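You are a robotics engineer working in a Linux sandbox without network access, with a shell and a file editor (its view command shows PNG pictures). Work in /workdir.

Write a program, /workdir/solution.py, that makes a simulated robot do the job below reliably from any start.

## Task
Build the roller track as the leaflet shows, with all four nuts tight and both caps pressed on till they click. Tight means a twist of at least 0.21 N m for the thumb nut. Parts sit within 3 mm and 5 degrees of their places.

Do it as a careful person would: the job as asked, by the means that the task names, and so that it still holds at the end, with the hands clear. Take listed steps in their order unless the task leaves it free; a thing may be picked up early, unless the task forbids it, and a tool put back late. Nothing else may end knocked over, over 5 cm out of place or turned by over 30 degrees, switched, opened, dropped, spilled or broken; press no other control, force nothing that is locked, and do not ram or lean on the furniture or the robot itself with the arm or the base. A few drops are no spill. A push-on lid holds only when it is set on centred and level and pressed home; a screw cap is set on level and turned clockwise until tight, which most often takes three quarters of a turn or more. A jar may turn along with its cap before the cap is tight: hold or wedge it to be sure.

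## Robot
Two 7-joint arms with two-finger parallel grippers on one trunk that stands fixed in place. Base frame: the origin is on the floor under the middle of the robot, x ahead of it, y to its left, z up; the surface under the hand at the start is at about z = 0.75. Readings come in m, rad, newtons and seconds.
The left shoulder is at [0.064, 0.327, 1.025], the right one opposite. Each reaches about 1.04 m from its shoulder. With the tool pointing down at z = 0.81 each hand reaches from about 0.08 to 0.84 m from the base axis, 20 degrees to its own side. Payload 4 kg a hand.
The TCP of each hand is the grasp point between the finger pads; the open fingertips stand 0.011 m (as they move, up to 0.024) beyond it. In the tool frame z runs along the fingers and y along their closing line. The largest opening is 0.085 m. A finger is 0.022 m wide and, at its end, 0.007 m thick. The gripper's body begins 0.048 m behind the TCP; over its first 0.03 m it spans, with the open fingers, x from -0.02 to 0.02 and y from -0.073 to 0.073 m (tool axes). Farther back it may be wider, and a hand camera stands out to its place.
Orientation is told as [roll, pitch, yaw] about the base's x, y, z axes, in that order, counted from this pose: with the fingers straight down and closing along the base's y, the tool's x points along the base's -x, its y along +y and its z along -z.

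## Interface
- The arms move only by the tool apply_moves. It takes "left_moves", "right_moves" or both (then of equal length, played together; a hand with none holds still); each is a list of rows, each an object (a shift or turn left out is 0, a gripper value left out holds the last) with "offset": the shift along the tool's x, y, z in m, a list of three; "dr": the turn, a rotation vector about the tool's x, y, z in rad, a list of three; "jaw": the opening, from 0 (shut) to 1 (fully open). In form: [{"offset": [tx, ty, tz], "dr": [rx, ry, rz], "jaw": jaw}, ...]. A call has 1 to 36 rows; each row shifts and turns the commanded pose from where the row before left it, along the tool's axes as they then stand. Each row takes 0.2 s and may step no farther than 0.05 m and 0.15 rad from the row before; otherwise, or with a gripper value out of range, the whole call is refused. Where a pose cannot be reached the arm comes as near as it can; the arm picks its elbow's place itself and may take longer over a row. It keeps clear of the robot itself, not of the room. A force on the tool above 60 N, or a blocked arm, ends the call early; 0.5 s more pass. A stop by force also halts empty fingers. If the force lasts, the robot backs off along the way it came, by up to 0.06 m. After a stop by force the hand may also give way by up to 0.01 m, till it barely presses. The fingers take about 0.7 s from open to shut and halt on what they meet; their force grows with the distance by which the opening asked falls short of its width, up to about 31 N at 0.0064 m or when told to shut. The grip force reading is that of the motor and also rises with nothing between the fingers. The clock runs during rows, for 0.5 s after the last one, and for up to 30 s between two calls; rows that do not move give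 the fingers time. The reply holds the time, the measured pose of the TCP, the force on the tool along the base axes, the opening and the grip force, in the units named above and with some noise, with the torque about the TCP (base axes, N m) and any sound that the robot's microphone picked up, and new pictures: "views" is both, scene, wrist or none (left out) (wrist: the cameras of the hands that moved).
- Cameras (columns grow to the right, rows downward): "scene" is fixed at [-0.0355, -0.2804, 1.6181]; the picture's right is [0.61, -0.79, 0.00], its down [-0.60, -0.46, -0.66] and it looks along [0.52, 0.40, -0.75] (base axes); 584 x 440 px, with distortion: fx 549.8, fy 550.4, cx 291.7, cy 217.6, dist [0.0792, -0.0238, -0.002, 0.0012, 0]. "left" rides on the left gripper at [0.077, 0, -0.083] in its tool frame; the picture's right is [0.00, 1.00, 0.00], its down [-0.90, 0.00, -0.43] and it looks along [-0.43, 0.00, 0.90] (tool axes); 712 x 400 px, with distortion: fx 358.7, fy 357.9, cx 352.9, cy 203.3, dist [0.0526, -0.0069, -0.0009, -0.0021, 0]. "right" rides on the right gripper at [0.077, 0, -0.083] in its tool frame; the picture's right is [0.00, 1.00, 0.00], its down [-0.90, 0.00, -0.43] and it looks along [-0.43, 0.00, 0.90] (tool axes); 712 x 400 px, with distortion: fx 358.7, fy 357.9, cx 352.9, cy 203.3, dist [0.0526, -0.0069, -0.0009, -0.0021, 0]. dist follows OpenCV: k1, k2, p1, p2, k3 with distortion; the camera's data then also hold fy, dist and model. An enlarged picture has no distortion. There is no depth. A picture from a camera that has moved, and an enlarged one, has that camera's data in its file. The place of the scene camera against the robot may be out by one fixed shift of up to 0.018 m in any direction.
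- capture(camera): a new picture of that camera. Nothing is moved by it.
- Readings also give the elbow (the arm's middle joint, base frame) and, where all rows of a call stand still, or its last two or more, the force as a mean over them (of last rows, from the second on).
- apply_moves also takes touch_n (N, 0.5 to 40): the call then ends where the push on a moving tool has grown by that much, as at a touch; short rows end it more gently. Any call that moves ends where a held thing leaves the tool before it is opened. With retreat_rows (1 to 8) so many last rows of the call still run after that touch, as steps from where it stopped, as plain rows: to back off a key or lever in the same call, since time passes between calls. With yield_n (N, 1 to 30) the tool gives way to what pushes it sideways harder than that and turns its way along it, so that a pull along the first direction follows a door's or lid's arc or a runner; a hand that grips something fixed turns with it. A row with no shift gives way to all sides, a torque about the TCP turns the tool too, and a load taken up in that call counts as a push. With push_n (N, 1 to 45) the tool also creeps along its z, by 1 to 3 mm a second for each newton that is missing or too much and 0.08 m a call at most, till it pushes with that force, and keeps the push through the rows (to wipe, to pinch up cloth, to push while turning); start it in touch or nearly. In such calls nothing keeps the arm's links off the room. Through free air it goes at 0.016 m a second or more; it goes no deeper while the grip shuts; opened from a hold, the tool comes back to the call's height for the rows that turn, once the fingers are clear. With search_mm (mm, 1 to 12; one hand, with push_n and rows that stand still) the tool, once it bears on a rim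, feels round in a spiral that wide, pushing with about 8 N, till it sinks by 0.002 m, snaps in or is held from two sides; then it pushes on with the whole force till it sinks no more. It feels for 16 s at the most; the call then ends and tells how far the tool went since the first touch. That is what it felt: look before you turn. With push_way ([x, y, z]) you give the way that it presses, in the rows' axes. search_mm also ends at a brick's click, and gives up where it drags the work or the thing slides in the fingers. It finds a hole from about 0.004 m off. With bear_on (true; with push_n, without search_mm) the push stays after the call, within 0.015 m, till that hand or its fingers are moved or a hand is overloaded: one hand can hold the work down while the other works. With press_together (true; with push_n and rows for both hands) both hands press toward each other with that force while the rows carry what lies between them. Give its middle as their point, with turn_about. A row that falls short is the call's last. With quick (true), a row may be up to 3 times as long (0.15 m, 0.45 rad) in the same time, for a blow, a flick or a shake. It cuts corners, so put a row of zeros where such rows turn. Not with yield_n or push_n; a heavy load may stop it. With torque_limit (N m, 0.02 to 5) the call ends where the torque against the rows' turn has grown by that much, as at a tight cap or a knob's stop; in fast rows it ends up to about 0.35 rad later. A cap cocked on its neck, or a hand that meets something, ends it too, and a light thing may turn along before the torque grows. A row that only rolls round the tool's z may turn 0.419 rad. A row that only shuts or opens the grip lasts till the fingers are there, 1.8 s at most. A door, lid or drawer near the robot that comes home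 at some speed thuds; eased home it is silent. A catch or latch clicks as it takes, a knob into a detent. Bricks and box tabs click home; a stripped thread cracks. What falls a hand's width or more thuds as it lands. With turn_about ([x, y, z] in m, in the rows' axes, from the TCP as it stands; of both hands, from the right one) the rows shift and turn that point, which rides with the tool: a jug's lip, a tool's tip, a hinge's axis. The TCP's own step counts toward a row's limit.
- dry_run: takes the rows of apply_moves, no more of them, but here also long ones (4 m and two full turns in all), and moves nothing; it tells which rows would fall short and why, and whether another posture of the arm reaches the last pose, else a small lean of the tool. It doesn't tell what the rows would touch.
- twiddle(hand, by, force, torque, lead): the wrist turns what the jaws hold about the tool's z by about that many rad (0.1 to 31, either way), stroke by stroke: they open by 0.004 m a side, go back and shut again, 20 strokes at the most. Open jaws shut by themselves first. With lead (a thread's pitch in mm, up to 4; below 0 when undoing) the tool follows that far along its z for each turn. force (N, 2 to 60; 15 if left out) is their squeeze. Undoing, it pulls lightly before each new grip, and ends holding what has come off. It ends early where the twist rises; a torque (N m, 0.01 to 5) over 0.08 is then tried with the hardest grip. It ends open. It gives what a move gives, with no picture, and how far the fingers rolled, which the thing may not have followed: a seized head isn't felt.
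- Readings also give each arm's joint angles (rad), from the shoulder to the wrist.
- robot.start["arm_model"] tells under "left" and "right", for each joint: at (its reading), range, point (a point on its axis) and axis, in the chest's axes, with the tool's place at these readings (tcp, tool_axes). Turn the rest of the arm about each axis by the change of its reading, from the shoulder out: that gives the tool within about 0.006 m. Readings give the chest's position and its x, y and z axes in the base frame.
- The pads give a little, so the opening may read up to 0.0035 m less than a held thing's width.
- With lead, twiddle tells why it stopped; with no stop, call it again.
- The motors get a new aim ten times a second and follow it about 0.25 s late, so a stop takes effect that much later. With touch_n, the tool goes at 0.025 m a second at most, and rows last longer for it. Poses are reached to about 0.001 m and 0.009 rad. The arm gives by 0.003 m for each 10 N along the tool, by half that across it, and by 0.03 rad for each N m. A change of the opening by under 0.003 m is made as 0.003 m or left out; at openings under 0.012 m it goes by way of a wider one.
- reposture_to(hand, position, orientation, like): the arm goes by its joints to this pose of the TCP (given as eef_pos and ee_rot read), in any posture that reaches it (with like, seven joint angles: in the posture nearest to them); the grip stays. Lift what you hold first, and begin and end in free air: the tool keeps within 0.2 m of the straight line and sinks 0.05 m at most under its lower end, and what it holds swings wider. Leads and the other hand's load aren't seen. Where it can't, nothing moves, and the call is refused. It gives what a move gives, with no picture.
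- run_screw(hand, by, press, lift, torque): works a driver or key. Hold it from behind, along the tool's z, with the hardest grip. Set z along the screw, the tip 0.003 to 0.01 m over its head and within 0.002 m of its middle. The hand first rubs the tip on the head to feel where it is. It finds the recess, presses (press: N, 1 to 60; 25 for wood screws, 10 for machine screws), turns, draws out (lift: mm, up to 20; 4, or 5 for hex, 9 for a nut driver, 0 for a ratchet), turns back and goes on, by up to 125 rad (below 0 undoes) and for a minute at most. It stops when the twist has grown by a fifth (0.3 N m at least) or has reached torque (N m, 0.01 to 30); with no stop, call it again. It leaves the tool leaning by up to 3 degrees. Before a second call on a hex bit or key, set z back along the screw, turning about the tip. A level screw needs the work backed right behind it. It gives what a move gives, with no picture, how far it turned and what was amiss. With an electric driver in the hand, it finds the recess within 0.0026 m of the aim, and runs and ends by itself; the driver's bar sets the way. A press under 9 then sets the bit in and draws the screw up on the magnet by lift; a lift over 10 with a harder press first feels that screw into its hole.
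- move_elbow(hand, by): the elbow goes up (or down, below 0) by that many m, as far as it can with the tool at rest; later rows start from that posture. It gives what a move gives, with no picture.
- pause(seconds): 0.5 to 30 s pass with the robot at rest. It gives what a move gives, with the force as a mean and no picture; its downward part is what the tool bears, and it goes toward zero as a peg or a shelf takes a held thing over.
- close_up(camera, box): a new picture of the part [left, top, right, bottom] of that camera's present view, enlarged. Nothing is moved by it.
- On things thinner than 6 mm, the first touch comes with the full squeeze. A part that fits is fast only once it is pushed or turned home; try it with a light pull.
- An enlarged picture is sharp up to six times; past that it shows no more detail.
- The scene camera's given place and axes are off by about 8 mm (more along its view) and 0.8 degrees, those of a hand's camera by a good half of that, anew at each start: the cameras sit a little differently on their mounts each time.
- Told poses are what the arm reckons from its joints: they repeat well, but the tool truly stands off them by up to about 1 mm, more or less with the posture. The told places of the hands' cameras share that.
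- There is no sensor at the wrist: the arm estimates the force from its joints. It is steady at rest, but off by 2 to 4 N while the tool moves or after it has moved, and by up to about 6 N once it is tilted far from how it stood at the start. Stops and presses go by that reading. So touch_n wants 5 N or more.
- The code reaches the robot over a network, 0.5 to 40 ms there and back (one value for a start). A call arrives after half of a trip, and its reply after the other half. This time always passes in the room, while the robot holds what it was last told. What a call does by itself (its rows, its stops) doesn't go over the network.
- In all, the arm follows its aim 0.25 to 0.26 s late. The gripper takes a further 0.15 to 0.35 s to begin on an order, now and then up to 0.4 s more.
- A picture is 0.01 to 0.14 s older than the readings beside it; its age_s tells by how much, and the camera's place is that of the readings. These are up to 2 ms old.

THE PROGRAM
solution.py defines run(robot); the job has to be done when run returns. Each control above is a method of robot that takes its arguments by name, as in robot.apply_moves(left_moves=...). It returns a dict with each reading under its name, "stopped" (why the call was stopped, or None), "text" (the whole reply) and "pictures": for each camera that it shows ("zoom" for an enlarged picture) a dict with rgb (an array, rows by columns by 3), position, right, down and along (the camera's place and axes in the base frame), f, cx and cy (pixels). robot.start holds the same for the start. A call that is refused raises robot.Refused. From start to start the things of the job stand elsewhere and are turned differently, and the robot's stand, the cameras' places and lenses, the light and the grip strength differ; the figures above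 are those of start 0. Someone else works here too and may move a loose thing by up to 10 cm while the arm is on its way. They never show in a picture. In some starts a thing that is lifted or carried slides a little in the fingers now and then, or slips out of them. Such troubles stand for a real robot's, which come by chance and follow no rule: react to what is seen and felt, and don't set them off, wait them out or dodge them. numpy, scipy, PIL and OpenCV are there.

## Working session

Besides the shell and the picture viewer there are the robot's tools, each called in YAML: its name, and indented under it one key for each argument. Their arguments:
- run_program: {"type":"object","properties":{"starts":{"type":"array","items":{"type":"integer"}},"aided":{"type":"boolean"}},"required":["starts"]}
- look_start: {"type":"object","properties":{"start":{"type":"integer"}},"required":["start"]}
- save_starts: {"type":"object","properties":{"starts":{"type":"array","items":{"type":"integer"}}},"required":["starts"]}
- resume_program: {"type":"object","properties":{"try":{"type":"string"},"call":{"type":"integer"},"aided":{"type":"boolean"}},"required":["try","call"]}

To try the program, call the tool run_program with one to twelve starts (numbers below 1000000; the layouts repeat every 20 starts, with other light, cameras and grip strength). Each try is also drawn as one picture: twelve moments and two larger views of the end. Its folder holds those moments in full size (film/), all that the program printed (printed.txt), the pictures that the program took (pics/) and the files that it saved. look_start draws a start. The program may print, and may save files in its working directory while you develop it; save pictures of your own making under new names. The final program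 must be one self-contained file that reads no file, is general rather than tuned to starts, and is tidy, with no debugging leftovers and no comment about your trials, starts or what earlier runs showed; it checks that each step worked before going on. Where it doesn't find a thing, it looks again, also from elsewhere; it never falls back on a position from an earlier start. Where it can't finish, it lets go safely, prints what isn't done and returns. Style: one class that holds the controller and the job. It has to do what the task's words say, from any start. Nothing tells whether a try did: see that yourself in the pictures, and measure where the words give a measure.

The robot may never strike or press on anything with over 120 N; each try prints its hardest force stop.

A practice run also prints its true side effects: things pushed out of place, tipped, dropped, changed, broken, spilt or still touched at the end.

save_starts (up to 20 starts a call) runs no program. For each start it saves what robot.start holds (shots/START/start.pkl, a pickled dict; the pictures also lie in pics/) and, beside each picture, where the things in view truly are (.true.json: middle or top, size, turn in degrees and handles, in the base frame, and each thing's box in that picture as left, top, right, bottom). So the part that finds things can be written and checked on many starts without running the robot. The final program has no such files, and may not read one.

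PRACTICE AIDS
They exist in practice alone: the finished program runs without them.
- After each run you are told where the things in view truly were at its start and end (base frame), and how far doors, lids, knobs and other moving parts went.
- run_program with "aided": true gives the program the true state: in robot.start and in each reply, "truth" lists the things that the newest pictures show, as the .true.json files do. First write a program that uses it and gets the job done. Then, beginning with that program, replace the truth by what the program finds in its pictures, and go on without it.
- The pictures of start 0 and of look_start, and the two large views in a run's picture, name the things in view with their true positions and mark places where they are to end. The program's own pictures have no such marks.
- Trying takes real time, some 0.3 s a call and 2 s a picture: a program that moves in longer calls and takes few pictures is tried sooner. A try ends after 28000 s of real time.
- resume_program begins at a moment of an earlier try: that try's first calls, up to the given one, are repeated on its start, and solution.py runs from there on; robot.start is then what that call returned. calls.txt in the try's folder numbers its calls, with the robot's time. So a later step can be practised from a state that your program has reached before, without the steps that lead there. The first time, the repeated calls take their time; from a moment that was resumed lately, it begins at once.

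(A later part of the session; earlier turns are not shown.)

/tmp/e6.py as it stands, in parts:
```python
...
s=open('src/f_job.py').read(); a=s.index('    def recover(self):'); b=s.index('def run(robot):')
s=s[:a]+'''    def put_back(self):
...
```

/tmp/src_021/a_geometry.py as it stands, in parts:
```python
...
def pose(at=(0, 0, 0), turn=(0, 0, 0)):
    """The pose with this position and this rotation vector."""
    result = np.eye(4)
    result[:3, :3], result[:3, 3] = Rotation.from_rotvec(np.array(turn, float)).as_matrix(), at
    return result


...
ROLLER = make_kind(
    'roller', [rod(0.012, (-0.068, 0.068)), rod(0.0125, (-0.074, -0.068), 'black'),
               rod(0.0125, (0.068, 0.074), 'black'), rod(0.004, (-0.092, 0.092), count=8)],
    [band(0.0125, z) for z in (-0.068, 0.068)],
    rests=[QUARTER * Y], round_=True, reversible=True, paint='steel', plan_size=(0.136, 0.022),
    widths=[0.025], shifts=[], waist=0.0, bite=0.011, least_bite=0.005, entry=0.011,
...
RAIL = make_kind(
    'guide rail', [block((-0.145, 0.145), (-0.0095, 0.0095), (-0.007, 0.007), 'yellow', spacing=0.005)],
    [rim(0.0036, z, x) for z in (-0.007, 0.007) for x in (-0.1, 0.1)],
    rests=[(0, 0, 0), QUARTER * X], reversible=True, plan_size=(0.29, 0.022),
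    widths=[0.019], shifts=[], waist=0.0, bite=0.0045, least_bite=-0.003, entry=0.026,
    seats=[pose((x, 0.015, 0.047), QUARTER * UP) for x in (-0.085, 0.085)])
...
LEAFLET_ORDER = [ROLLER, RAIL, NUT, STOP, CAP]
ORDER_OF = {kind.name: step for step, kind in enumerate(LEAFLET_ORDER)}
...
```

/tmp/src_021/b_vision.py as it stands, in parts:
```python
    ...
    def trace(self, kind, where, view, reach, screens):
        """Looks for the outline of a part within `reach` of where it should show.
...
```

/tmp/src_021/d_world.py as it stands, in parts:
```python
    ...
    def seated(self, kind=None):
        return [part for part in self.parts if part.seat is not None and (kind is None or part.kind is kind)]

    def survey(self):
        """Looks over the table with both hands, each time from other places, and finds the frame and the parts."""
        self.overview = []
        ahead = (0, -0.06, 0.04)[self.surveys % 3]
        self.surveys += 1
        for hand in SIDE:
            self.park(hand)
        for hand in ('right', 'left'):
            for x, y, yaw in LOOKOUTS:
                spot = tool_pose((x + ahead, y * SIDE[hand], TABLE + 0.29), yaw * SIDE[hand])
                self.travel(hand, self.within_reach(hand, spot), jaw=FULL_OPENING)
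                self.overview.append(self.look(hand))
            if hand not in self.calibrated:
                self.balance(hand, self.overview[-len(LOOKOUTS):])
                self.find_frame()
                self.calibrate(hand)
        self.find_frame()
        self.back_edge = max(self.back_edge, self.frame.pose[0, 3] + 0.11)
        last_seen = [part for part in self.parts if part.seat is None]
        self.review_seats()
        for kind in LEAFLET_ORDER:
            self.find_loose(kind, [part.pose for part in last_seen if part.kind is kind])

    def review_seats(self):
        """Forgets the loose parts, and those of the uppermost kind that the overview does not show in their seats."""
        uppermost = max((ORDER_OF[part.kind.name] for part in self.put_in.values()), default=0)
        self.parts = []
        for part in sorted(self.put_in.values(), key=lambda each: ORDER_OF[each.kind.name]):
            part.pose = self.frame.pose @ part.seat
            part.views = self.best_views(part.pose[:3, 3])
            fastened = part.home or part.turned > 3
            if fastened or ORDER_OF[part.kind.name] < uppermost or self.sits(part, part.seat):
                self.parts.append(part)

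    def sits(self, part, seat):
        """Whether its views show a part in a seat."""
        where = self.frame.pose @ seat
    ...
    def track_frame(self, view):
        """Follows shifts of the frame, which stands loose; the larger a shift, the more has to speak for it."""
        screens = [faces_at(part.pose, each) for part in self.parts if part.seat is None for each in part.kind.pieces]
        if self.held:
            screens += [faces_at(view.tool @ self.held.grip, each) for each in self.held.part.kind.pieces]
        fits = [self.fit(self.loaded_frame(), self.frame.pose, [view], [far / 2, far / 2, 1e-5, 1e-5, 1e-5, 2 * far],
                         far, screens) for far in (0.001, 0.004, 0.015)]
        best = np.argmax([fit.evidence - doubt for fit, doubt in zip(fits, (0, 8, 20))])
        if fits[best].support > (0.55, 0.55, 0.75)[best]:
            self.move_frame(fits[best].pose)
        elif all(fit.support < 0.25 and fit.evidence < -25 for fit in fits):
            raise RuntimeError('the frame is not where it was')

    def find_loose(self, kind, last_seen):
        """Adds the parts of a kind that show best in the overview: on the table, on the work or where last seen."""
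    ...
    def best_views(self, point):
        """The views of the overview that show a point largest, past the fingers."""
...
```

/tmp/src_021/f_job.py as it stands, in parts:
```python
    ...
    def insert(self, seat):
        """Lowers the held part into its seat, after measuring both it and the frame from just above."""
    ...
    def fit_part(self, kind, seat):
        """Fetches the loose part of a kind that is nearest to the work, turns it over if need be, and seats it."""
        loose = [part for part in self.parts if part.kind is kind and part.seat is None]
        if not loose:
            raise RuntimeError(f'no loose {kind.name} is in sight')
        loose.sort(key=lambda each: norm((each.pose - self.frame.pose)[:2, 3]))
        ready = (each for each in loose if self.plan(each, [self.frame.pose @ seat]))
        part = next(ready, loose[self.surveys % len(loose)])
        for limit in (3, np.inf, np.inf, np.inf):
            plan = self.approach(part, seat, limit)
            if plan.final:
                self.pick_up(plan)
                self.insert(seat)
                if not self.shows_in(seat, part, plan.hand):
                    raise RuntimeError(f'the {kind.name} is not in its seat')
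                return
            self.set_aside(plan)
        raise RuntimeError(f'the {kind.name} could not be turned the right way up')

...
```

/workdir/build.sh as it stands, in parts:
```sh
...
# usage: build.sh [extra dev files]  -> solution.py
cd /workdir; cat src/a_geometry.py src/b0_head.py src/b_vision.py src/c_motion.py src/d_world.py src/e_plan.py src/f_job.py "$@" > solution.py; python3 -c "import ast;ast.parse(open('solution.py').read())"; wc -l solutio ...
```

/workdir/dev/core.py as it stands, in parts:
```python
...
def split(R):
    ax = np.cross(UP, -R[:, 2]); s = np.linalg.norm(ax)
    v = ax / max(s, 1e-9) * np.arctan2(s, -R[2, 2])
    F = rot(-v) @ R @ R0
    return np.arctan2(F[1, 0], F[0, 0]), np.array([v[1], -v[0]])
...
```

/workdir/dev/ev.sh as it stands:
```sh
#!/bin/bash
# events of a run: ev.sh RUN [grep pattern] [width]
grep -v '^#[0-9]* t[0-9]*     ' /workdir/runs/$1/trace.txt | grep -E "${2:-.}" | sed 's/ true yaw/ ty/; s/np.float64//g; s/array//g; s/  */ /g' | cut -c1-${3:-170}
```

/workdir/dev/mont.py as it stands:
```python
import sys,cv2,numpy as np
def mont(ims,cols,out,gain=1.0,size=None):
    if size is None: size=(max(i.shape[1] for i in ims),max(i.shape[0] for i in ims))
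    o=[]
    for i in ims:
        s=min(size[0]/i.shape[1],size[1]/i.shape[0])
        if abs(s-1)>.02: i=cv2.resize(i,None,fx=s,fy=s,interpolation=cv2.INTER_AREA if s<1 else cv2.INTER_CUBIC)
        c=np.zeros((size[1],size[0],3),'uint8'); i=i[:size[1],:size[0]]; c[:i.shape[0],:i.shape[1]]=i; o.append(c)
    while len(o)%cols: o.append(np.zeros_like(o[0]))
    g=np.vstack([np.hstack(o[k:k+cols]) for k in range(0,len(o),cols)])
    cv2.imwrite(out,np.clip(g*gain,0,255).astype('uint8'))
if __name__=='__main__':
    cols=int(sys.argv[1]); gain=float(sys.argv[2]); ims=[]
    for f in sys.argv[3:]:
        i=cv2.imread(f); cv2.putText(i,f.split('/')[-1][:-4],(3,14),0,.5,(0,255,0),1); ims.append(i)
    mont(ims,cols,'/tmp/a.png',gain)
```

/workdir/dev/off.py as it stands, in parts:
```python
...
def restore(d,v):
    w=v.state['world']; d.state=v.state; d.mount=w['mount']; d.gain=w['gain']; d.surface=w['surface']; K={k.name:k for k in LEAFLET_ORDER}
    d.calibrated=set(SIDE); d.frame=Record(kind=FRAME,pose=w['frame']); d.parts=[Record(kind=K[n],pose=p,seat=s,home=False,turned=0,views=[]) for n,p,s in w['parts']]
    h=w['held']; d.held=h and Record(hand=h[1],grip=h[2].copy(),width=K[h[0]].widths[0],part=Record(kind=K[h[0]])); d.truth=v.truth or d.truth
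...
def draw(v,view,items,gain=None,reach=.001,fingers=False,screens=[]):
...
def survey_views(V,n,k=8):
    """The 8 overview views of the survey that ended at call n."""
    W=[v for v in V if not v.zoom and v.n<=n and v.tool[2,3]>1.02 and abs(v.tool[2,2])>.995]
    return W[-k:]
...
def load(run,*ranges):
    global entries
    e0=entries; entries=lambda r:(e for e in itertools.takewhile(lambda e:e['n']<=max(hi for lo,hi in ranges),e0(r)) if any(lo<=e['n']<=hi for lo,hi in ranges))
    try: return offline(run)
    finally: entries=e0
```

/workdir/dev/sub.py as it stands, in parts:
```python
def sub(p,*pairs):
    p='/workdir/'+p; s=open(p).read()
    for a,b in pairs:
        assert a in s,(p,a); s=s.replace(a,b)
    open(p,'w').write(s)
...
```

```bash
cd /workdir; dev/ev.sh 021_start90 'review|survey|TROUBLE|confirm' 150 | head -90; echo; grep -h ' review ' runs/01[6-9]*/trace.txt runs/02*/trace.txt | awk '{print $4, $6, $0}' | sed 's/  */ /g' | cut -c1-140 | sort | awk '$1=="False"' | head -80
```

```text
#61 t110 survey frame [0.5594 0.1238 0.7582] z[0. 0. 1.] x[1. 0.003] err [-0.6 -1.2 0.7] ty -90.0 tilt 0 [('rolle', [0.7, 0.69, 0.65, 0.62, 0.56, 0.49
#79 t161 confirm True sup 0.82 [-0.4 -0.2 0.8] roller [0.5596 0.0138 0.7931] z[ 1. -0. -0.01] x[-0.012 -0. ] err [ 0.6 -1.2 1.1] ty -90.0 tilt 90
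#97 t186 confirm True sup 0.89 [-1. -0.1 0.8] roller [0.5591 0.0642 0.793 ] z[ 1. 0. -0.01] x[-0.008 -0. ] err [ 0.1 -0.8 1. ] ty 92.0 tilt 90
#115 t211 confirm True sup 0.86 [ 0.1 -0.7 0.7] roller [0.5596 0.1135 0.793 ] z[ 1. 0.01 -0.01] x[-0.012 -0. ] err [ 0.6 -1.5 1. ] ty -90.0 tilt 90
#133 t235 confirm True sup 0.89 [-1.6 -0.3 0.7] roller [0.5584 0.1635 0.793 ] z[ 1. 0. -0.01] x[-0.005 -0. ] err [ 0.4 -1.5 1. ] ty -90.0 tilt 90
#151 t260 confirm True sup 0.83 [-1.3 -0.1 0.8] roller [0.5587 0.2135 0.793 ] z[ 1. 0. -0.01] x[-0.007 -0. ] err [ 0.7 -1.5 1. ] ty -90.0 tilt 90
#169 t284 confirm True sup 0.89 [-1.5 -0.3 1.1] roller [0.5588 0.2635 0.7933] z[ 1. 0. -0.] x[-0.004 0. ] err [ 0.8 -0.5 1.3] ty -90.0 tilt 90
#179 t300 TROUBLE INJECTED drop of guide rail row 4
#209 t338 review True sup 0.79 [ 1.5 -0.5 -2.3] roller [0.5603 0.0133 0.79 ] z[1. 0. 0.01] x[0.006 0. ] err [ 1.3 -1.7 -2. ] ty -90.0 tilt 90
#209 t338 review True sup 0.71 [ 1.5 0.6 -3. ] roller [0.5603 0.0644 0.7892] z[ 1. -0. 0.] x[0. 0.] err [ 1.3 -0.6 -2.8] ty -90.0 tilt 90
#209 t338 review True sup 0.74 [ 1.2 0.9 -2.4] roller [0.5601 0.1147 0.7898] z[ 1. -0. 0.01] x[0.007 0. ] err [ 1.1 -0.3 -2.2] ty -90.0 tilt 90
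#209 t338 review True sup 0.61 [-0.3 0.9 -2. ] roller [0.5586 0.1648 0.7903] z[ 1. -0.01 0.01] x[ 0.008 -0. ] err [ 0.6 -0.2 -1.7] ty -90.0 tilt 90
#209 t338 review True sup 0.68 [-0.6 1.4 -1.3] roller [0.5583 0.2152 0.7909] z[ 1. -0.01 0.01] x[0.011 0. ] err [ 0.3 0.2 -1.1] ty -90.0 tilt 90
#209 t338 review True sup 0.71 [-1.5 0.5 -0.2] roller [0.5574 0.2643 0.792 ] z[1. 0. 0.] x[ 0.005 -0. ] err [-0.6 0.3 0. ] ty -90.0 tilt 90
#209 t338 survey frame [0.5589 0.1238 0.7582] z[0. 0. 1.] x[ 1. -0.001] err [-1.1 -1.2 0.7] ty -90.0 tilt 0 [('rolle', []), ('guide', [0.87, 0.87]), (
#219 t383 TROUBLE INJECTED drop of guide rail row 2
#249 t419 review True sup 0.72 [-0.7 -0.3 -0.9] roller [0.559 0.0139 0.7913] z[1. 0.01 0.01] x[0.01 0. ] err [ 0. -1.1 -0.7] ty -90.0 tilt 90
#249 t419 review True sup 0.73 [-1.4 0.4 -1.1] roller [0.5582 0.0646 0.7911] z[1. 0. 0.01] x[0.011 0. ] err [-0.8 -0.4 -0.9] ty -90.0 tilt 90
#249 t419 review True sup 0.73 [-1.3 0.1 -0.8] roller [0.5581 0.1143 0.7914] z[1. 0. 0.01] x[0.007 0. ] err [-0.9 -0.7 -0.6] ty -90.0 tilt 90
#249 t419 review True sup 0.75 [-2.2 0.2 -1.1] roller [0.5571 0.1645 0.7911] z[ 1. -0.01 0.01] x[ 0.013 -0. ] err [-0.9 -0.5 -0.9] ty -90.0 tilt 90
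#249 t419 review True sup 0.71 [-2. 0.5 -1.1] roller [0.5571 0.2147 0.7911] z[ 1. -0.01 0.01] x[0.009 0. ] err [-0.9 -0.3 -0.9] ty -90.0 tilt 90
#249 t419 review True sup 0.80 [-1.8 -0.4 -0.6] roller [0.5572 0.2639 0.7916] z[1. 0. 0.] x[ 0.003 -0. ] err [-0.8 -0.1 -0.4] ty -90.0 tilt 90
#249 t419 survey frame [0.5594 0.1242 0.7582] z[0. 0. 1.] x[1. 0.003] err [-0.6 -0.8 0.7] ty -90.0 tilt 0 [('rolle', []), ('guide', [0.9, 0.89]), ('th
#259 t464 TROUBLE INJECTED drop of guide rail row 1
#289 t503 review False sup 0.35 [-0.1 -0.3 0. ] roller [0.559 0.0138 0.7922] z[1. 0. 0.] x[0.005 0. ] err [-0. -1.2 0.2] ty -90.0 tilt 90
#289 t503 review False sup 0.27 [ 0.2 0.4 -0.2] roller [0.5593 0.0645 0.7921] z[1. 0.01 0. ] x[0.004 0. ] err [ 0.3 -0.5 0.1] ty -90.0 tilt 90
#289 t503 review False sup 0.35 [-0. 0.4 -0.5] roller [0.559 0.1145 0.7917] z[ 1. -0. 0.] x[0.004 0. ] err [ 0. -0.5 -0.3] ty -90.0 tilt 90
#289 t503 review False sup 0.34 [-0.9 0.1 -0.4] roller [0.5581 0.1642 0.7918] z[ 1. -0. -0.] x[-0.001 0. ] err [ 0.1 -0.8 -0.2] ty -90.0 tilt 90
#289 t503 review False sup 0.36 [-0.9 0.1 -0.2] roller [0.5581 0.2142 0.792 ] z[1. 0. 0.] x[0.003 0. ] err [ 0.1 -0.8 0. ] ty -90.0 tilt 90
#289 t503 review False sup 0.39 [-0.9 0.3 -0.6] roller [0.5582 0.2644 0.7916] z[ 1. 0. -0.01] x[-0.01 -0. ] err [ 0.2 0.4 -0.4] ty -90.0 tilt 90
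#289 t503 survey frame [0.5591 0.1241 0.7582] z[0. 0. 1.] x[1. 0.] err [-0.9 -0.9 0.7] ty -90.0 tilt 0 [('rolle', [0.51, 0.5, 0.45]), ('guide', [0.87,
#294 t541 TROUBLE the roller is not where it was
#325 t584 review True sup 0.46 [-0.3 -0.1 -0.9] roller [0.5584 0.014 0.7913] z[1. 0. 0.03] x[0.025 0. ] err [-0.6 -1. -0.7] ty -90.0 tilt 90
#325 t584 review False sup 0.39 [-0.8 0.1 -0.3] roller [0.5579 0.0643 0.7919] z[1. 0.01 0.02] x[0.016 0. ] err [-1.1 -0.7 -0.1] ty -90.0 tilt 90
#325 t584 review False sup 0.41 [-0.2 0. -0.4] roller [0.5586 0.1142 0.7919] z[1. 0. 0.02] x[0.016 0. ] err [-0.4 -0.8 -0.1] ty -90.0 tilt 90
#325 t584 review False sup 0.37 [-1.1 -0.1 -0.5] roller [0.5577 0.164 0.7917] z[1. 0. 0.01] x[0.011 0. ] err [-0.3 -1. -0.3] ty -90.0 tilt 90
#325 t584 review False sup 0.34 [-0.9 -0.3 -0.6] roller [0.5579 0.2139 0.7916] z[1. 0. 0.01] x[ 0.014 -0. ] err [-0.1 -1.1 -0.4] ty -90.0 tilt 90
#325 t584 review False sup 0.38 [-0.2 0. -0.7] roller [0.5587 0.2641 0.7915] z[ 1. 0.01 -0.01] x[-0.007 0. ] err [ 0.7 0.1 -0.5] ty -90.0 tilt 90
#325 t584 survey frame [0.5588 0.1241 0.7582] z[0. 0. 1.] x[ 1. -0.] err [-1.2 -0.9 0.7] ty -90.0 tilt 0 [('rolle', []), ('guide', [0.87, 0.86]), ('th
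#325 t584 TROUBLE no loose roller is in sight
#355 t651 review False sup 0.34 [ 0.4 -1.2 -0.9] roller [0.5605 0.0128 0.7913] z[ 1. -0. -0.] x[-0.004 -0. ] err [ 1.5 -2.2 -0.7] ty -90.0 tilt 90
#355 t651 review False sup 0.30 [-0.1 -0.4 -0.8] roller [0.5598 0.0636 0.7914] z[ 1. 0. -0.01] x[-0.007 -0. ] err [ 0.8 -1.4 -0.6] ty -90.0 tilt 90
#355 t651 review False sup 0.32 [-0.3 -0.3 -0.5] roller [0.5594 0.1137 0.7917] z[ 1. 0. -0.01] x[-0.007 -0. ] err [ 0.4 -1.3 -0.3] ty -90.0 tilt 90
#355 t651 review False sup 0.30 [-1.3 -0.1 -0.4] roller [0.5582 0.1639 0.7918] z[ 1. 0. -0.] x[-0.005 -0. ] err [ 0.2 -1.1 -0.2] ty -90.0 tilt 90
#355 t651 review False sup 0.32 [-0.7 -0.3 -0.5] roller [0.5585 0.2137 0.7918] z[ 1. 0. -0.01] x[-0.006 -0. ] err [ 0.5 -1.3 -0.2] ty -90.0 tilt 90
#355 t651 review False sup 0.38 [-0.9 0.1 -1.1] roller [0.5582 0.264 0.7911] z[ 1. 0. -0.01] x[-0.01 -0. ] err [ 0.2 0. -0.9] ty -90.0 tilt 90
#355 t651 survey frame [0.5596 0.124 0.7582] z[0. 0. 1.] x[1. 0.004] err [-0.4 -1. 0.7] ty -90.0 tilt 0 [('rolle', [0.47, 0.47]), ('guide', [0.9, 0.82
#358 t686 TROUBLE the roller is not where it was
#389 t728 review False sup 0.37 [ 0.6 -0.4 -0.3] roller [0.5598 0.0137 0.7919] z[ 1. 0.01 -0.01] x[-0.007 0. ] err [ 0.8 -1.3 -0.1] ty -90.0 tilt 90
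#389 t728 review False sup 0.25 [-0.1 0.1 -0.5] roller [0.5589 0.0642 0.7917] z[ 1. 0.01 -0.01] x[-0.007 0. ] err [-0.1 -0.8 -0.3] ty -90.0 tilt 90
#389 t728 review False sup 0.32 [ 0.1 0.1 -0.5] roller [0.5591 0.1142 0.7917] z[ 1. 0.01 -0.01] x[-0.006 -0. ] err [ 0.1 -0.8 -0.3] ty -90.0 tilt 90
#389 t728 review False sup 0.31 [-1.7 0.1 -0.5] roller [0.5572 0.1642 0.7917] z[ 1. -0. 0.01] x[0.006 0. ] err [-0.8 -0.8 -0.3] ty -90.0 tilt 90
#389 t728 review False sup 0.32 [-1. 0.6 -0.3] roller [0.5578 0.2147 0.7919] z[ 1. -0. -0.] x[-0.003 -0. ] err [-0.2 -0.3 -0.1] ty -90.0 tilt 90
#389 t728 review False sup 0.39 [-0.4 -0.1 -0.7] roller [0.5583 0.264 0.7915] z[ 1. 0. -0.01] x[-0.01 -0. ] err [ 0.3 -0. -0.5] ty -90.0 tilt 90
#389 t728 survey frame [0.5589 0.1241 0.7582] z[0. 0. 1.] x[1. 0.002] err [-1.1 -0.9 0.7] ty -90.0 tilt 0 [('rolle', [0.56, 0.51, 0.48]), ('guide', [0
#412 t786 TROUBLE the roller does not go into its seat
#448 t833 review True sup 0.71 [ 0.3 0.3 -1.1] roller [0.5597 0.0146 0.7911] z[1. 0. 0.02] x[0.016 0. ] err [-0.3 -0.4 -0.9] ty -90.0 tilt 90
#448 t833 review True sup 0.58 [-0.3 0.6 -0.8] roller [0.559 0.0649 0.7914] z[ 1. -0.01 0.02] x[ 0.017 -0. ] err [-0. -0.1 -0.6] ty -90.0 tilt 90
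#448 t833 review False sup 0.41 [1.1 0.1 1.4] roller [0.5603 0.1143 0.7937] z[ 1. -0. -0.] x[-0.003 0. ] err [ 1.3 0.3 -21.3] ty 178.0 tilt 76
#448 t833 review False sup 0.39 [-1.1 -0.8 -1. ] roller [0.5579 0.1635 0.7912] z[1. 0.01 0.01] x[0.011 0. ] err [-0.1 -1.5 -0.8] ty -90.0 tilt 90
#448 t833 review False sup 0.36 [-0.8 -0.2 -1.1] roller [0.5581 0.2141 0.7911] z[1. 0.01 0.01] x[0.008 0. ] err [ 0.1 -0.9 -0.9] ty -90.0 tilt 90
#448 t833 review False sup 0.40 [-1.1 0.3 -0.3] roller [0.5576 0.2645 0.7919] z[ 1. 0.01 -0. ] x[-0.001 0. ] err [-0.4 -0.5 -0.1] ty -90.0 tilt 90
#448 t833 survey frame [0.5591 0.1242 0.7582] z[0. 0. 1.] x[1. 0.003] err [-0.9 -0.8 0.7] ty -90.0 tilt 0 [('rolle', [0.46]), ('guide', [0.82, 0.81]),
#451 t869 TROUBLE the roller is not where it was
#482 t913 review True sup 0.70 [-0.4 -0.1 -0.4] roller [0.559 0.0143 0.7918] z[1. 0. 0.01] x[ 0.009 -0. ] err [-1. -0.7 -0.2] ty -90.0 tilt 90
#482 t913 review True sup 0.53 [-1. 0.3 -0.6] roller [0.5582 0.0647 0.7917] z[ 1. -0. 0.01] x[ 0.007 -0. ] err [-0.8 -0.3 -0.3] ty -90.0 tilt 90
#482 t913 review False sup 0.44 [1. 1.1 0.6] roller [0.5601 0.1155 0.7928] z[1. 0. 0.02] x[ 0.022 -0. ] err [ 1.1 1.5 -22.2] ty 178.0 tilt 76
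#482 t913 review False sup 0.28 [ 2.2 0.6 -2.7] roller [0.5611 0.165 0.7895] z[ 1. 0.02 -0.01] x[-0.013 0. ] err [ 3.1 -0. -2.5] ty -90.0 tilt 90
#482 t913 review False sup 0.35 [-0.9 -0.1 -0.7] roller [0.5579 0.2143 0.7915] z[ 1. 0. -0.01] x[-0.006 0. ] err [-0.1 -0.7 -0.5] ty -90.0 tilt 90
#482 t913 review False sup 0.38 [-1.1 0.4 -0.1] roller [0.5574 0.2648 0.7922] z[ 1. 0. -0.] x[-0.001 -0. ] err [-0.6 -0.2 0.2] ty -90.0 tilt 90
#482 t913 survey frame [0.559 0.1244 0.7582] z[0. 0. 1.] x[1. 0.003] err [-1. -0.6 0.7] ty -90.0 tilt 0 [('rolle', [0.59]), ('guide', [0.9, 0.84]), ('
#503 t968 TROUBLE the roller does not go into its seat

False 0.16 #691 t1233 review False sup 0.16 [-0.6 -0.4 -0.2] thumb nut [0.6435 0.2388 0.8257] z[-0. -0. 1.] x[ 1. -0.006] err [-75.5 61.8 66
False 0.16 #785 t1427 review False sup 0.16 [-0.8 -0.4 -0.4] thumb nut [0.6438 0.2381 0.8256] z[-0. -0. 1.] x[ 1. -0.005] err [-75.2 61.1 66
False 0.18 #627 t1108 review False sup 0.18 [-0.7 1. 0.8] thumb nut [0.646 0.2405 0.8267] z[-0. 0. 1.] x[ 1. -0.004] err [-73. 63.5 67.7] tr
False 0.18 #721 t1298 review False sup 0.18 [ 0.7 0.3 -1.8] thumb nut [0.6466 0.2393 0.8241] z[0. 0. 1.] x[ 1. -0.002] err [-72.4 62.3 65.1]
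False 0.19 #597 t1044 review False sup 0.19 [-1.7 0.3 -0.9] thumb nut [0.644 0.2388 0.825 ] z[-0. 0. 1.] x[ 1. -0.007] err [-75. 61.8 66. ] 
False 0.20 #815 t1494 review False sup 0.20 [-0.9 0.3 -1.5] thumb nut [0.6462 0.2395 0.8244] z[-0. -0. 1.] x[ 1. -0.004] err [-72.8 62.5 65.
False 0.21 #755 t1367 review False sup 0.21 [-2.1 0.2 -1.2] thumb nut [0.6427 0.2388 0.8247] z[-0. 0. 1.] x[ 1. -0.003] err [-76.3 61.8 65.7
False 0.22 #661 t1172 review False sup 0.22 [-2.2 0.6 -1. ] thumb nut [0.643 0.2392 0.8249] z[-0. 0. 1.] x[ 1. -0.005] err [-76. 62.2 65.9] 
False 0.25 #389 t728 review False sup 0.25 [-0.1 0.1 -0.5] roller [0.5589 0.0642 0.7917] z[ 1. 0.01 -0.01] x[-0.007 0. ] err [-0.1 -0.8 -0.3
False 0.27 #289 t503 review False sup 0.27 [ 0.2 0.4 -0.2] roller [0.5593 0.0645 0.7921] z[1. 0.01 0. ] x[0.004 0. ] err [ 0.3 -0.5 0.1] tru
False 0.28 #482 t913 review False sup 0.28 [ 2.2 0.6 -2.7] roller [0.5611 0.165 0.7895] z[ 1. 0.02 -0.01] x[-0.013 0. ] err [ 3.1 -0. -2.5] 
False 0.30 #355 t651 review False sup 0.30 [-0.1 -0.4 -0.8] roller [0.5598 0.0636 0.7914] z[ 1. 0. -0.01] x[-0.007 -0. ] err [ 0.8 -1.4 -0.6
False 0.30 #355 t651 review False sup 0.30 [-1.3 -0.1 -0.4] roller [0.5582 0.1639 0.7918] z[ 1. 0. -0.] x[-0.005 -0. ] err [ 0.2 -1.1 -0.2] 
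False 0.31 #389 t728 review False sup 0.31 [-1.7 0.1 -0.5] roller [0.5572 0.1642 0.7917] z[ 1. -0. 0.01] x[0.006 0. ] err [-0.8 -0.8 -0.3] t
False 0.32 #355 t651 review False sup 0.32 [-0.3 -0.3 -0.5] roller [0.5594 0.1137 0.7917] z[ 1. 0. -0.01] x[-0.007 -0. ] err [ 0.4 -1.3 -0.3
False 0.32 #355 t651 review False sup 0.32 [-0.7 -0.3 -0.5] roller [0.5585 0.2137 0.7918] z[ 1. 0. -0.01] x[-0.006 -0. ] err [ 0.5 -1.3 -0.2
False 0.32 #389 t728 review False sup 0.32 [ 0.1 0.1 -0.5] roller [0.5591 0.1142 0.7917] z[ 1. 0.01 -0.01] x[-0.006 -0. ] err [ 0.1 -0.8 -0.
False 0.32 #389 t728 review False sup 0.32 [-1. 0.6 -0.3] roller [0.5578 0.2147 0.7919] z[ 1. -0. -0.] x[-0.003 -0. ] err [-0.2 -0.3 -0.1] t
False 0.34 #289 t503 review False sup 0.34 [-0.9 0.1 -0.4] roller [0.5581 0.1642 0.7918] z[ 1. -0. -0.] x[-0.001 0. ] err [ 0.1 -0.8 -0.2] t
False 0.34 #325 t584 review False sup 0.34 [-0.9 -0.3 -0.6] roller [0.5579 0.2139 0.7916] z[1. 0. 0.01] x[ 0.014 -0. ] err [-0.1 -1.1 -0.4] 
False 0.34 #355 t651 review False sup 0.34 [ 0.4 -1.2 -0.9] roller [0.5605 0.0128 0.7913] z[ 1. -0. -0.] x[-0.004 -0. ] err [ 1.5 -2.2 -0.7]
False 0.35 #289 t503 review False sup 0.35 [-0. 0.4 -0.5] roller [0.559 0.1145 0.7917] z[ 1. -0. 0.] x[0.004 0. ] err [ 0. -0.5 -0.3] true y
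False 0.35 #289 t503 review False sup 0.35 [-0.1 -0.3 0. ] roller [0.559 0.0138 0.7922] z[1. 0. 0.] x[0.005 0. ] err [-0. -1.2 0.2] true yaw
False 0.35 #482 t913 review False sup 0.35 [-0.9 -0.1 -0.7] roller [0.5579 0.2143 0.7915] z[ 1. 0. -0.01] x[-0.006 0. ] err [-0.1 -0.7 -0.5]
False 0.36 #289 t503 review False sup 0.36 [-0.9 0.1 -0.2] roller [0.5581 0.2142 0.792 ] z[1. 0. 0.] x[0.003 0. ] err [ 0.1 -0.8 0. ] true y
False 0.36 #448 t833 review False sup 0.36 [-0.8 -0.2 -1.1] roller [0.5581 0.2141 0.7911] z[1. 0.01 0.01] x[0.008 0. ] err [ 0.1 -0.9 -0.9] 
False 0.37 #325 t584 review False sup 0.37 [-1.1 -0.1 -0.5] roller [0.5577 0.164 0.7917] z[1. 0. 0.01] x[0.011 0. ] err [-0.3 -1. -0.3] true
False 0.37 #389 t728 review False sup 0.37 [ 0.6 -0.4 -0.3] roller [0.5598 0.0137 0.7919] z[ 1. 0.01 -0.01] x[-0.007 0. ] err [ 0.8 -1.3 -0.
False 0.38 #325 t584 review False sup 0.38 [-0.2 0. -0.7] roller [0.5587 0.2641 0.7915] z[ 1. 0.01 -0.01] x[-0.007 0. ] err [ 0.7 0.1 -0.5] 
False 0.38 #355 t651 review False sup 0.38 [-0.9 0.1 -1.1] roller [0.5582 0.264 0.7911] z[ 1. 0. -0.01] x[-0.01 -0. ] err [ 0.2 0. -0.9] tru
False 0.38 #482 t913 review False sup 0.38 [-1.1 0.4 -0.1] roller [0.5574 0.2648 0.7922] z[ 1. 0. -0.] x[-0.001 -0. ] err [-0.6 -0.2 0.2] tr
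False 0.39 #243 t390 review False sup 0.39 [-0.3 0. 0.3] roller [0.6597 0.0153 0.7924] z[1. 0.01 0. ] x[0.003 0. ] err [ 0.7 -0.7 0.4] true 
False 0.39 #289 t503 review False sup 0.39 [-0.9 0.3 -0.6] roller [0.5582 0.2644 0.7916] z[ 1. 0. -0.01] x[-0.01 -0. ] err [ 0.2 0.4 -0.4] t
False 0.39 #325 t584 review False sup 0.39 [-0.8 0.1 -0.3] roller [0.5579 0.0643 0.7919] z[1. 0.01 0.02] x[0.016 0. ] err [-1.1 -0.7 -0.1] t
False 0.39 #389 t728 review False sup 0.39 [-0.4 -0.1 -0.7] roller [0.5583 0.264 0.7915] z[ 1. 0. -0.01] x[-0.01 -0. ] err [ 0.3 -0. -0.5] t
False 0.39 #448 t833 review False sup 0.39 [-1.1 -0.8 -1. ] roller [0.5579 0.1635 0.7912] z[1. 0.01 0.01] x[0.011 0. ] err [-0.1 -1.5 -0.8] 
False 0.40 #448 t833 review False sup 0.40 [-1.1 0.3 -0.3] roller [0.5576 0.2645 0.7919] z[ 1. 0.01 -0. ] x[-0.001 0. ] err [-0.4 -0.5 -0.1]
False 0.41 #273 t454 review False sup 0.41 [ 0.1 -0. -0.2] roller [ 0.6602 -0.0351 0.7919] z[ 1. -0.01 -0. ] x[-0.001 0. ] err [ 1.2 -0.1 -0
False 0.41 #325 t584 review False sup 0.41 [-0.2 0. -0.4] roller [0.5586 0.1142 0.7919] z[1. 0. 0.02] x[0.016 0. ] err [-0.4 -0.8 -0.1] true
False 0.41 #448 t833 review False sup 0.41 [1.1 0.1 1.4] roller [0.5603 0.1143 0.7937] z[ 1. -0. -0.] x[-0.003 0. ] err [ 1.3 0.3 -21.3] tru
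False 0.42 #243 t390 review False sup 0.42 [-0.3 -0.3 -0.5] roller [ 0.6597 -0.035 0.7916] z[ 1. -0.01 0.01] x[ 0.007 -0. ] err [ 0.7 -0. -0
False 0.43 #203 t311 review False sup 0.43 [2.1 0.6 0.6] roller [0.6627 0.1161 0.7911] z[ 1. -0.01 -0.03] x[-0.026 0. ] err [ 2.7 1.1 -0.9] 
False 0.44 #203 t311 review False sup 0.44 [ 0. -0. -1.] roller [0.6607 0.1654 0.7896] z[ 1. -0. 0.03] x[ 0.032 -0. ] err [ 0.7 0.4 -2.4] tr
False 0.44 #482 t913 review False sup 0.44 [1. 1.1 0.6] roller [0.5601 0.1155 0.7928] z[1. 0. 0.02] x[ 0.022 -0. ] err [ 1.1 1.5 -22.2] true
False 0.65 #284 t478 review False sup 0.65 [ 3. 0.2 -2.7] roller [ 0.6147 -0.0352 0.7883] z[ 1. 0.01 -0.01] x[-0.007 -0. ] err [ 5.7 -0.2 -3
False 0.77 #627 t1108 review False sup 0.77 [-1.4 -0.9 -3.1] thumb nut [0.4745 0.0392 0.8228] z[-0. -0. 1.] x[ 1. -0.004] err [-0.5 -0.8 -3.
```

```bash
cd /workdir; cat > /tmp/r1.py <<'E'
exec(open('/workdir/dev/off.py').read())
d,V=load('021_start90',(255,290)); W=survey_views(V,289,12); restore(d,W[-1]); d.overview=W
p=[p for p in d.parts if p.seat is not None][2]; vs=d.best_views(p.pose[:3,3])
ims=[draw(d,v,[(ROLLER,q.pose) for q in d.parts if q.seat is not None]) for v in vs]
mont(ims,2,'/tmp/a.png')
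E
python3 /tmp/r1.py
```

```text
(no output)
```

View /tmp/a.png

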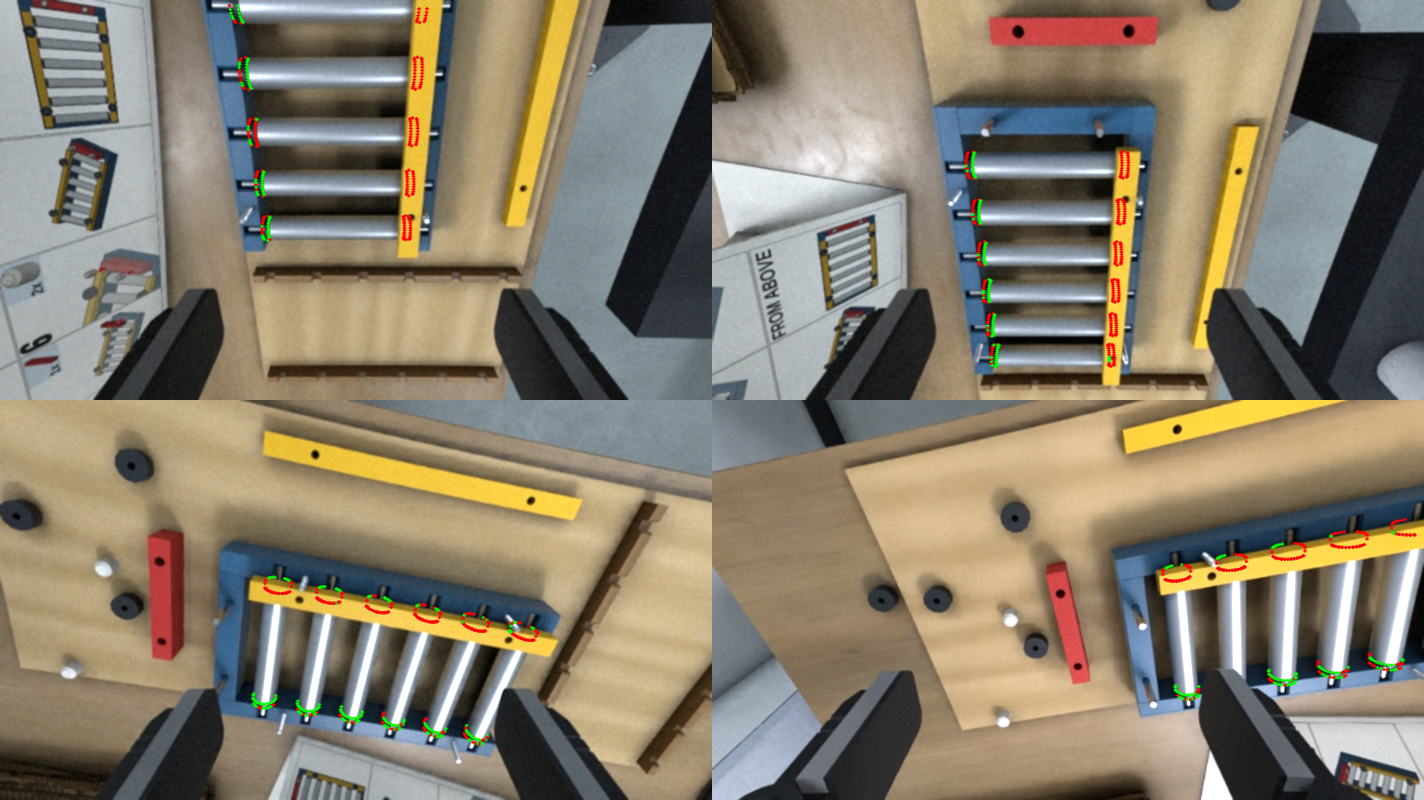

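```bash
cd /workdir; cat > /tmp/e.py <<'E'
exec(open('/workdir/dev/sub.py').read())
sub('src/d_world.py',
('''        last_seen = [part for part in self.parts if part.seat is None]
        self.review_seats()
        for kind in LEAFLET_ORDER:
            self.find_loose(kind, [part.pose for part in last_seen if part.kind is kind])

    def review_seats(self):
        """Forgets the loose parts, and those of the uppermost kind that the overview does not show in their seats."""
        uppermost = max((ORDER_OF[part.kind.name] for part in self.put_in.values()), default=0)
        self.parts = []
        for part in''','''        self.take_stock()

    def take_stock(self):
        """Finds out from the overview which parts are seated and where the others lie."""
        last_seen, self.parts = self.loose(), []
        for _ in range(2):    # the second time round, it is known which loose parts may hide seated ones
            self.review_seats()
            for kind in LEAFLET_ORDER:
                self.find_loose(kind, [part.pose for part in last_seen if part.kind is kind])
            if len(self.seated()) == len(self.put_in):
                break

    def review_seats(self):
        """Forgets the loose parts, and those of the uppermost kind that the overview does not show in their seats."""
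        uppermost = max((ORDER_OF[part.kind.name] for part in self.put_in.values()), default=0)
        seats = [self.frame.pose @ part.seat for part in self.put_in.values()]
        self.parts = [part for part in self.loose() if all(norm((part.pose - seat)[:3, 3]) > 0.012 for seat in seats)]
        for part in'''),
('''                self.parts.append(part)

    def sits''','''                self.parts.append(part)
        self.parts = self.seated()

    def sits'''),
('''    def survey(self):''','''    def loose(self, kind=None):
        return [part for part in self.parts if part.seat is None and (kind is None or part.kind is kind)]

    def survey(self):'''),
('''for part in self.parts if part.seat is None for each in part.kind.pieces]''','''for part in self.loose() for each in part.kind.pieces]'''))
sub('src/f_job.py',
('''        loose = [part for part in self.parts if part.kind is kind and part.seat is None]
        if not loose:
            raise RuntimeError(f'no loose {kind.name} is in sight')
        loose.sort(key=lambda each: norm((each.pose - self.frame.pose)[:2, 3]))
''','''        loose = sorted(self.loose(kind), key=lambda each: norm((each.pose - self.frame.pose)[:2, 3]))
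        if not loose:
            raise RuntimeError(f'no loose {kind.name} is in sight')
'''))
E
python3 /tmp/e.py
grep -l 'review False sup 0.[346]' runs/01[6-9]*/trace.txt runs/02*/trace.txt | while read f; do echo $f; grep 'review False sup 0.[3-7]' $f | cut -d' ' -f1 | uniq | tr '\n' ' '; echo; done
```

```text
runs/016_start83/trace.txt
#203 
runs/016_start98/trace.txt
#284 
runs/017_start83/trace.txt
#243 #273 
runs/021_start90/trace.txt
#289 #325 #355 #389 #448 #482 
```

```bash
cd /workdir; cat > /tmp/r2.py <<'E'
exec(open('/workdir/dev/off.py').read())
for run,n in (('021_start90',289),('021_start90',355),('021_start90',448),('016_start83',203),('017_start83',243),('017_start83',273),('016_start98',284)):
    d,V=load(run,(n-70,n)); W=survey_views(V,n,12); restore(d,W[-1]); d.overview=W; d.back_edge=d.frame.pose[0,3]+.11
    tr=open(f'runs/{run}/trace.txt').read()
    k=sum(1 for l in tr.split('\n') if l.startswith(f'#{n} ') and ' review ' in l)
    st=sorted(ROLLER.seats,key=lambda s:round((d.frame.pose@s)[0,3],1))[:k]
    d.put_in={('roller',*s[:2,3]):Record(kind=ROLLER,seat=s,home=False,turned=0) for s in st}
    d.parts=[]; d.insurvey=True; out=[]; d.p=lambda *a: out.append(f'{a[1]!s:.1}{a[2][4:]}') if a[0]=='review' else None
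    t=time.time(); d.take_stock(); print(run,n,k,out,'seated',len(d.seated()),[(p.kind.name[:4],p.pose[:3,3].round(3).tolist()) for p in d.loose() if p.kind in (ROLLER,RAIL)],'%.0fs'%(time.time()-t))
E
python3 /tmp/r2.py
```

```text
021_start90 289 6 ['F0.35', 'F0.27', 'F0.36', 'F0.34', 'F0.37', 'F0.39', 'T0.66', 'T0.61', 'T0.68', 'T0.63', 'T0.61', 'T0.67'] seated 6 [('guid', [0.368, 0.129, 0.765]), ('guid', [0.488, 0.138, 0.811])] 43s
021_start90 355 6 ['F0.33', 'F0.29', 'F0.31', 'F0.31', 'F0.32', 'F0.38', 'T0.61', 'T0.57', 'T0.62', 'T0.60', 'T0.59', 'T0.63'] seated 6 [('guid', [0.366, 0.13, 0.762]), ('guid', [0.487, 0.138, 0.81])] 34s
021_start90 448 6 ['T0.72', 'T0.59', 'F0.41', 'F0.38', 'F0.35', 'F0.39', 'T0.72', 'T0.74', 'T0.58', 'T0.60', 'T0.63', 'T0.74'] seated 6 [('guid', [0.487, 0.211, 0.812]), ('guid', [0.367, 0.128, 0.765])] 40s
016_start83 203 6 ['T0.65', 'T0.54', 'T0.46', 'F0.41', 'F0.44', 'T0.53', 'T0.77', 'T0.77', 'T0.75', 'T0.76', 'T0.78', 'T0.78'] seated 6 [('guid', [0.468, 0.081, 0.764]), ('guid', [0.578, 0.09, 0.82])] 37s
017_start83 243 6 ['F0.42', 'F0.39', 'T0.63', 'T0.80', 'T0.82', 'T0.84', 'T0.72', 'T0.71', 'T0.71', 'T0.81', 'T0.82', 'T0.84'] seated 6 [('guid', [0.602, 0.088, 0.813]), ('guid', [0.468, 0.08, 0.766])] 34s
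017_start83 273 6 ['F0.40', 'T0.56', 'T0.63', 'T0.76', 'T0.82', 'T0.85', 'T0.69', 'T0.64', 'T0.62', 'T0.76', 'T0.82', 'T0.85'] seated 6 [('guid', [0.469, 0.08, 0.765]), ('guid', [0.602, 0.087, 0.813])] 39s
016_start98 284 6 ['F0.66', 'T0.73', 'T0.64', 'T0.78', 'T0.78', 'T0.78', 'T0.76', 'T0.73', 'T0.64', 'T0.78', 'T0.78', 'T0.78'] seated 6 [('guid', [0.419, 0.08, 0.764]), ('guid', [0.556, 0.09, 0.811])] 46s
```

```bash
cd /workdir; cat > /tmp/r1.py <<'E'
exec(open('/workdir/dev/off.py').read())
d,V=load('021_start90',(400,449)); W=survey_views(V,448,12); restore(d,W[-1]); d.overview=W
P=[d.frame.pose@s for s in ROLLER.seats]; vs=d.best_views(P[2][:3,3])
ims=[draw(d,v,[(ROLLER,P[2])]) for v in vs]
mont(ims,2,'/tmp/a.png')
for v in vs[:2]: print([(np.round(t['centre'],3).tolist(),t['yaw'],t['tilt']) for t in v.truth if 'roller' in t['name'] or 'rail' in t['name']])
E
python3 /tmp/r1.py
```

```text
[([0.558, 0.265, 0.792], -90.0, 90), ([0.558, 0.215, 0.792], -90.0, 90), ([0.559, 0.114, 0.815], 178.0, 76), ([0.56, 0.015, 0.792], -90.0, 90), ([0.559, 0.065, 0.792], -90.0, 90), ([0.558, 0.165, 0.792], -90.0, 90), ([0.488, 0.212, 0.812], -92.0, 0), ([0.368, 0.13, 0.765], -90.0, 0)]
[([0.558, 0.265, 0.792], -90.0, 90), ([0.558, 0.215, 0.792], -90.0, 90), ([0.559, 0.114, 0.815], 178.0, 76), ([0.56, 0.015, 0.792], -90.0, 90), ([0.559, 0.065, 0.792], -90.0, 90), ([0.558, 0.165, 0.792], -90.0, 90), ([0.488, 0.212, 0.812], -92.0, 0), ([0.368, 0.13, 0.765], -90.0, 0)]
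```

View /tmp/a.png

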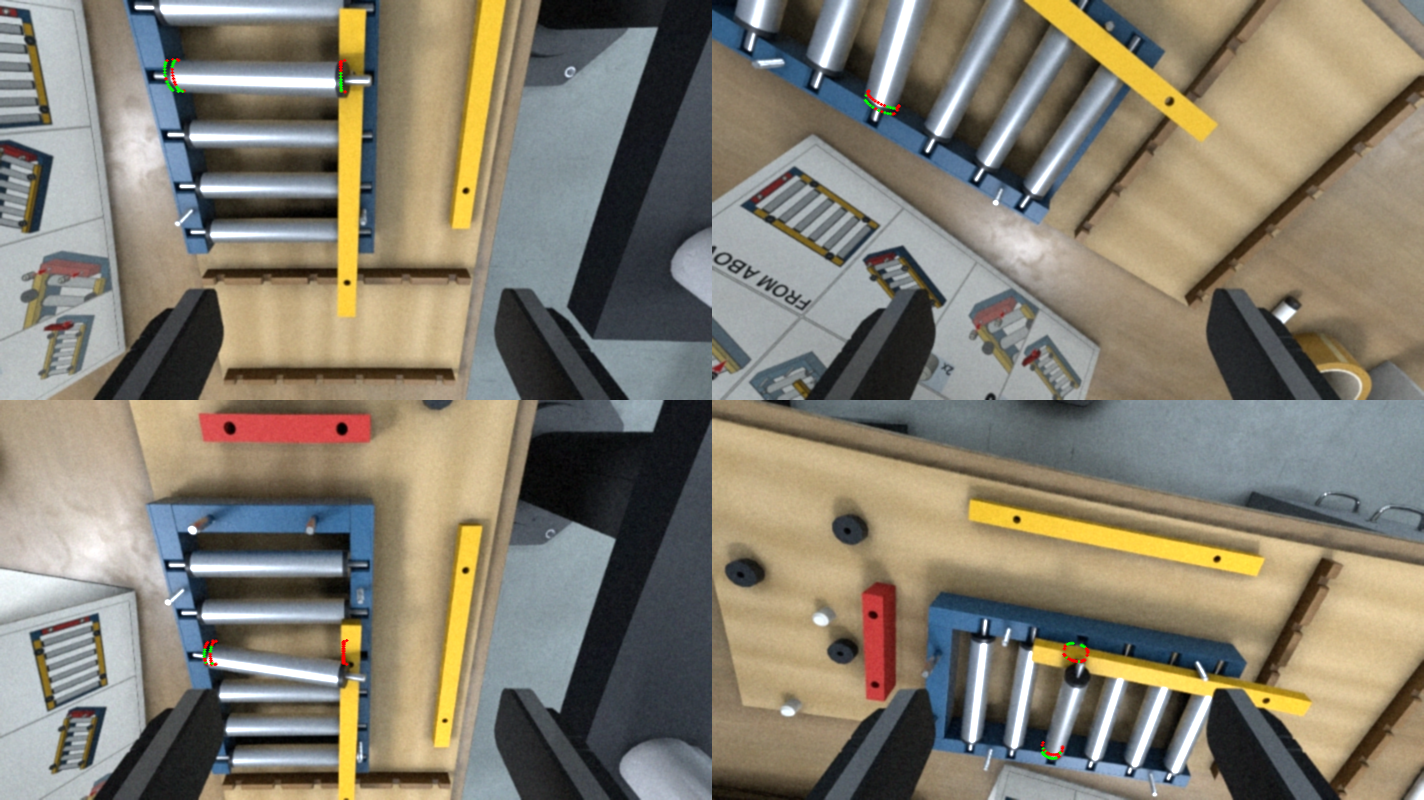

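```bash
cd /workdir; grep -l 'other arm' runs/01[6-9]*/trace.txt runs/02*/trace.txt | while read f; do echo $f $(grep -c 'other arm' $f); done; grep -B3 'other arm' runs/021_start80/trace.txt | cut -c1-330 | head -40
```

```text
runs/017_start90/trace.txt 5
runs/021_start80/trace.txt 3
#808 t1619 plan thumb nut {} 0.2s ('left', 6.1, 'pick', array([-142.,   16.,  -49.]), 'place', array([  0.,   0., -40.]), 'grip', array([-4.6, -0. , 24.2]), 0.011)
#809 t1627     apply l [ 0.349  -0.178   0.9035] [ 0.28  0.82 -2.45] F [1.2, -1.9, -1.0] Mz 0.21 w 0.0596 q [ 1.6  0.9  0.3  1.3  0.6  1.2 -2.3] 
#810 t1628     apply l [ 0.3473 -0.1787  0.9042] [ 0.4   0.83 -2.31] F [0.2, -1.7, -0.7] Mz 0.19 w 0.0596 q [ 1.6  0.9  0.3  1.3  0.7  1.2 -2.4] 
#811 t1628     apply l [ 0.3466 -0.1783  0.8938] [ 0.4   0.83 -2.3 ] F [-0.1, -2.9, 0.3] Mz 0.32 w 0.0596 q [ 1.6  0.9  0.3  1.3  0.7  1.2 -2.4] left hand out of reach, approached as far as the arm can: row 1 (row 1: the arm would meet the other arm; short by 0.019 m and 0.0 rad)
--
#847 t1702     apply l [ 0.3575 -0.1962  0.7862] [ 0.   -0.52  0.52] F [0.2, -2.3, 1.6] Mz 0.17 w 0.0392 q [ 1.1  1.1 -0.6  1.1  1.   1.4  0.8] 
#848 t1703     apply l [ 0.3573 -0.196   0.7874] [-0.   -0.52  0.52] F [0.0, -2.3, 1.0] Mz 0.08 w 0.028 q [ 1.1  1.1 -0.6  1.1  1.   1.4  0.8] 
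#849 t1704     apply l [ 0.3575 -0.1965  0.8074] [-0.   -0.52  0.52] F [0.7, -1.8, -0.5] Mz -0.15 w 0.028 q [ 1.1  1.1 -0.6  1.1  1.   1.4  0.8] 
#850 t1709     apply l [ 0.3569 -0.1948  0.9033] [-0.75  0.56  2.39] F [-0.4, -2.0, 0.0] Mz 0.18 w 0.028 q [ 1.4  1.  -0.2  1.2  1.   1.4 -1.4] left hand out of reach, approached as far as the arm can: row 22 (row 22: the arm would meet the other arm; short by 0.0 m and 0.105 rad)
--
#893 t1790     apply l [ 0.3578 -0.1955  0.7871] [ 0.   -0.52  0.5 ] F [0.5, -2.1, 1.8] Mz 0.16 w 0.0388 q [ 1.1  1.1 -0.5  1.1  1.   1.3  0.9] 
#894 t1791     apply l [ 0.3578 -0.1958  0.7869] [ 0.   -0.52  0.5 ] F [1.0, -1.7, 1.4] Mz 0.1 w 0.028 q [ 1.1  1.1 -0.5  1.1  1.   1.3  0.9] 
#895 t1792     apply l [ 0.3574 -0.1961  0.8065] [ 0.   -0.52  0.51] F [-0.1, -1.6, 1.1] Mz -0.08 w 0.028 q [ 1.1  1.1 -0.5  1.1  1.   1.4  0.9] 
#896 t1799     apply l [ 0.3568 -0.1938  0.9029] [-0.7   0.69  2.51] F [0.4, -2.1, -0.6] Mz 0.17 w 0.028 q [ 1.2  1.1 -0.7  1.2  1.4  1.7 -1.7] left hand out of reach, approached as far as the arm can: row 23 (row 23: the arm would meet the other arm; short by 0.0 m and 0.052 rad)
```

```bash
cd /workdir; python3 - <<'E'
import cv2,sys,json
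sys.path.insert(0,'dev')
from mont import mont
mont([cv2.resize(cv2.imread(f'shots/{s}/pics/000_scene.png'),None,fx=.6,fy=.6,interpolation=cv2.INTER_AREA) for s in range(20)],5,'/tmp/a.png')
E
```

```text
(no output)
```

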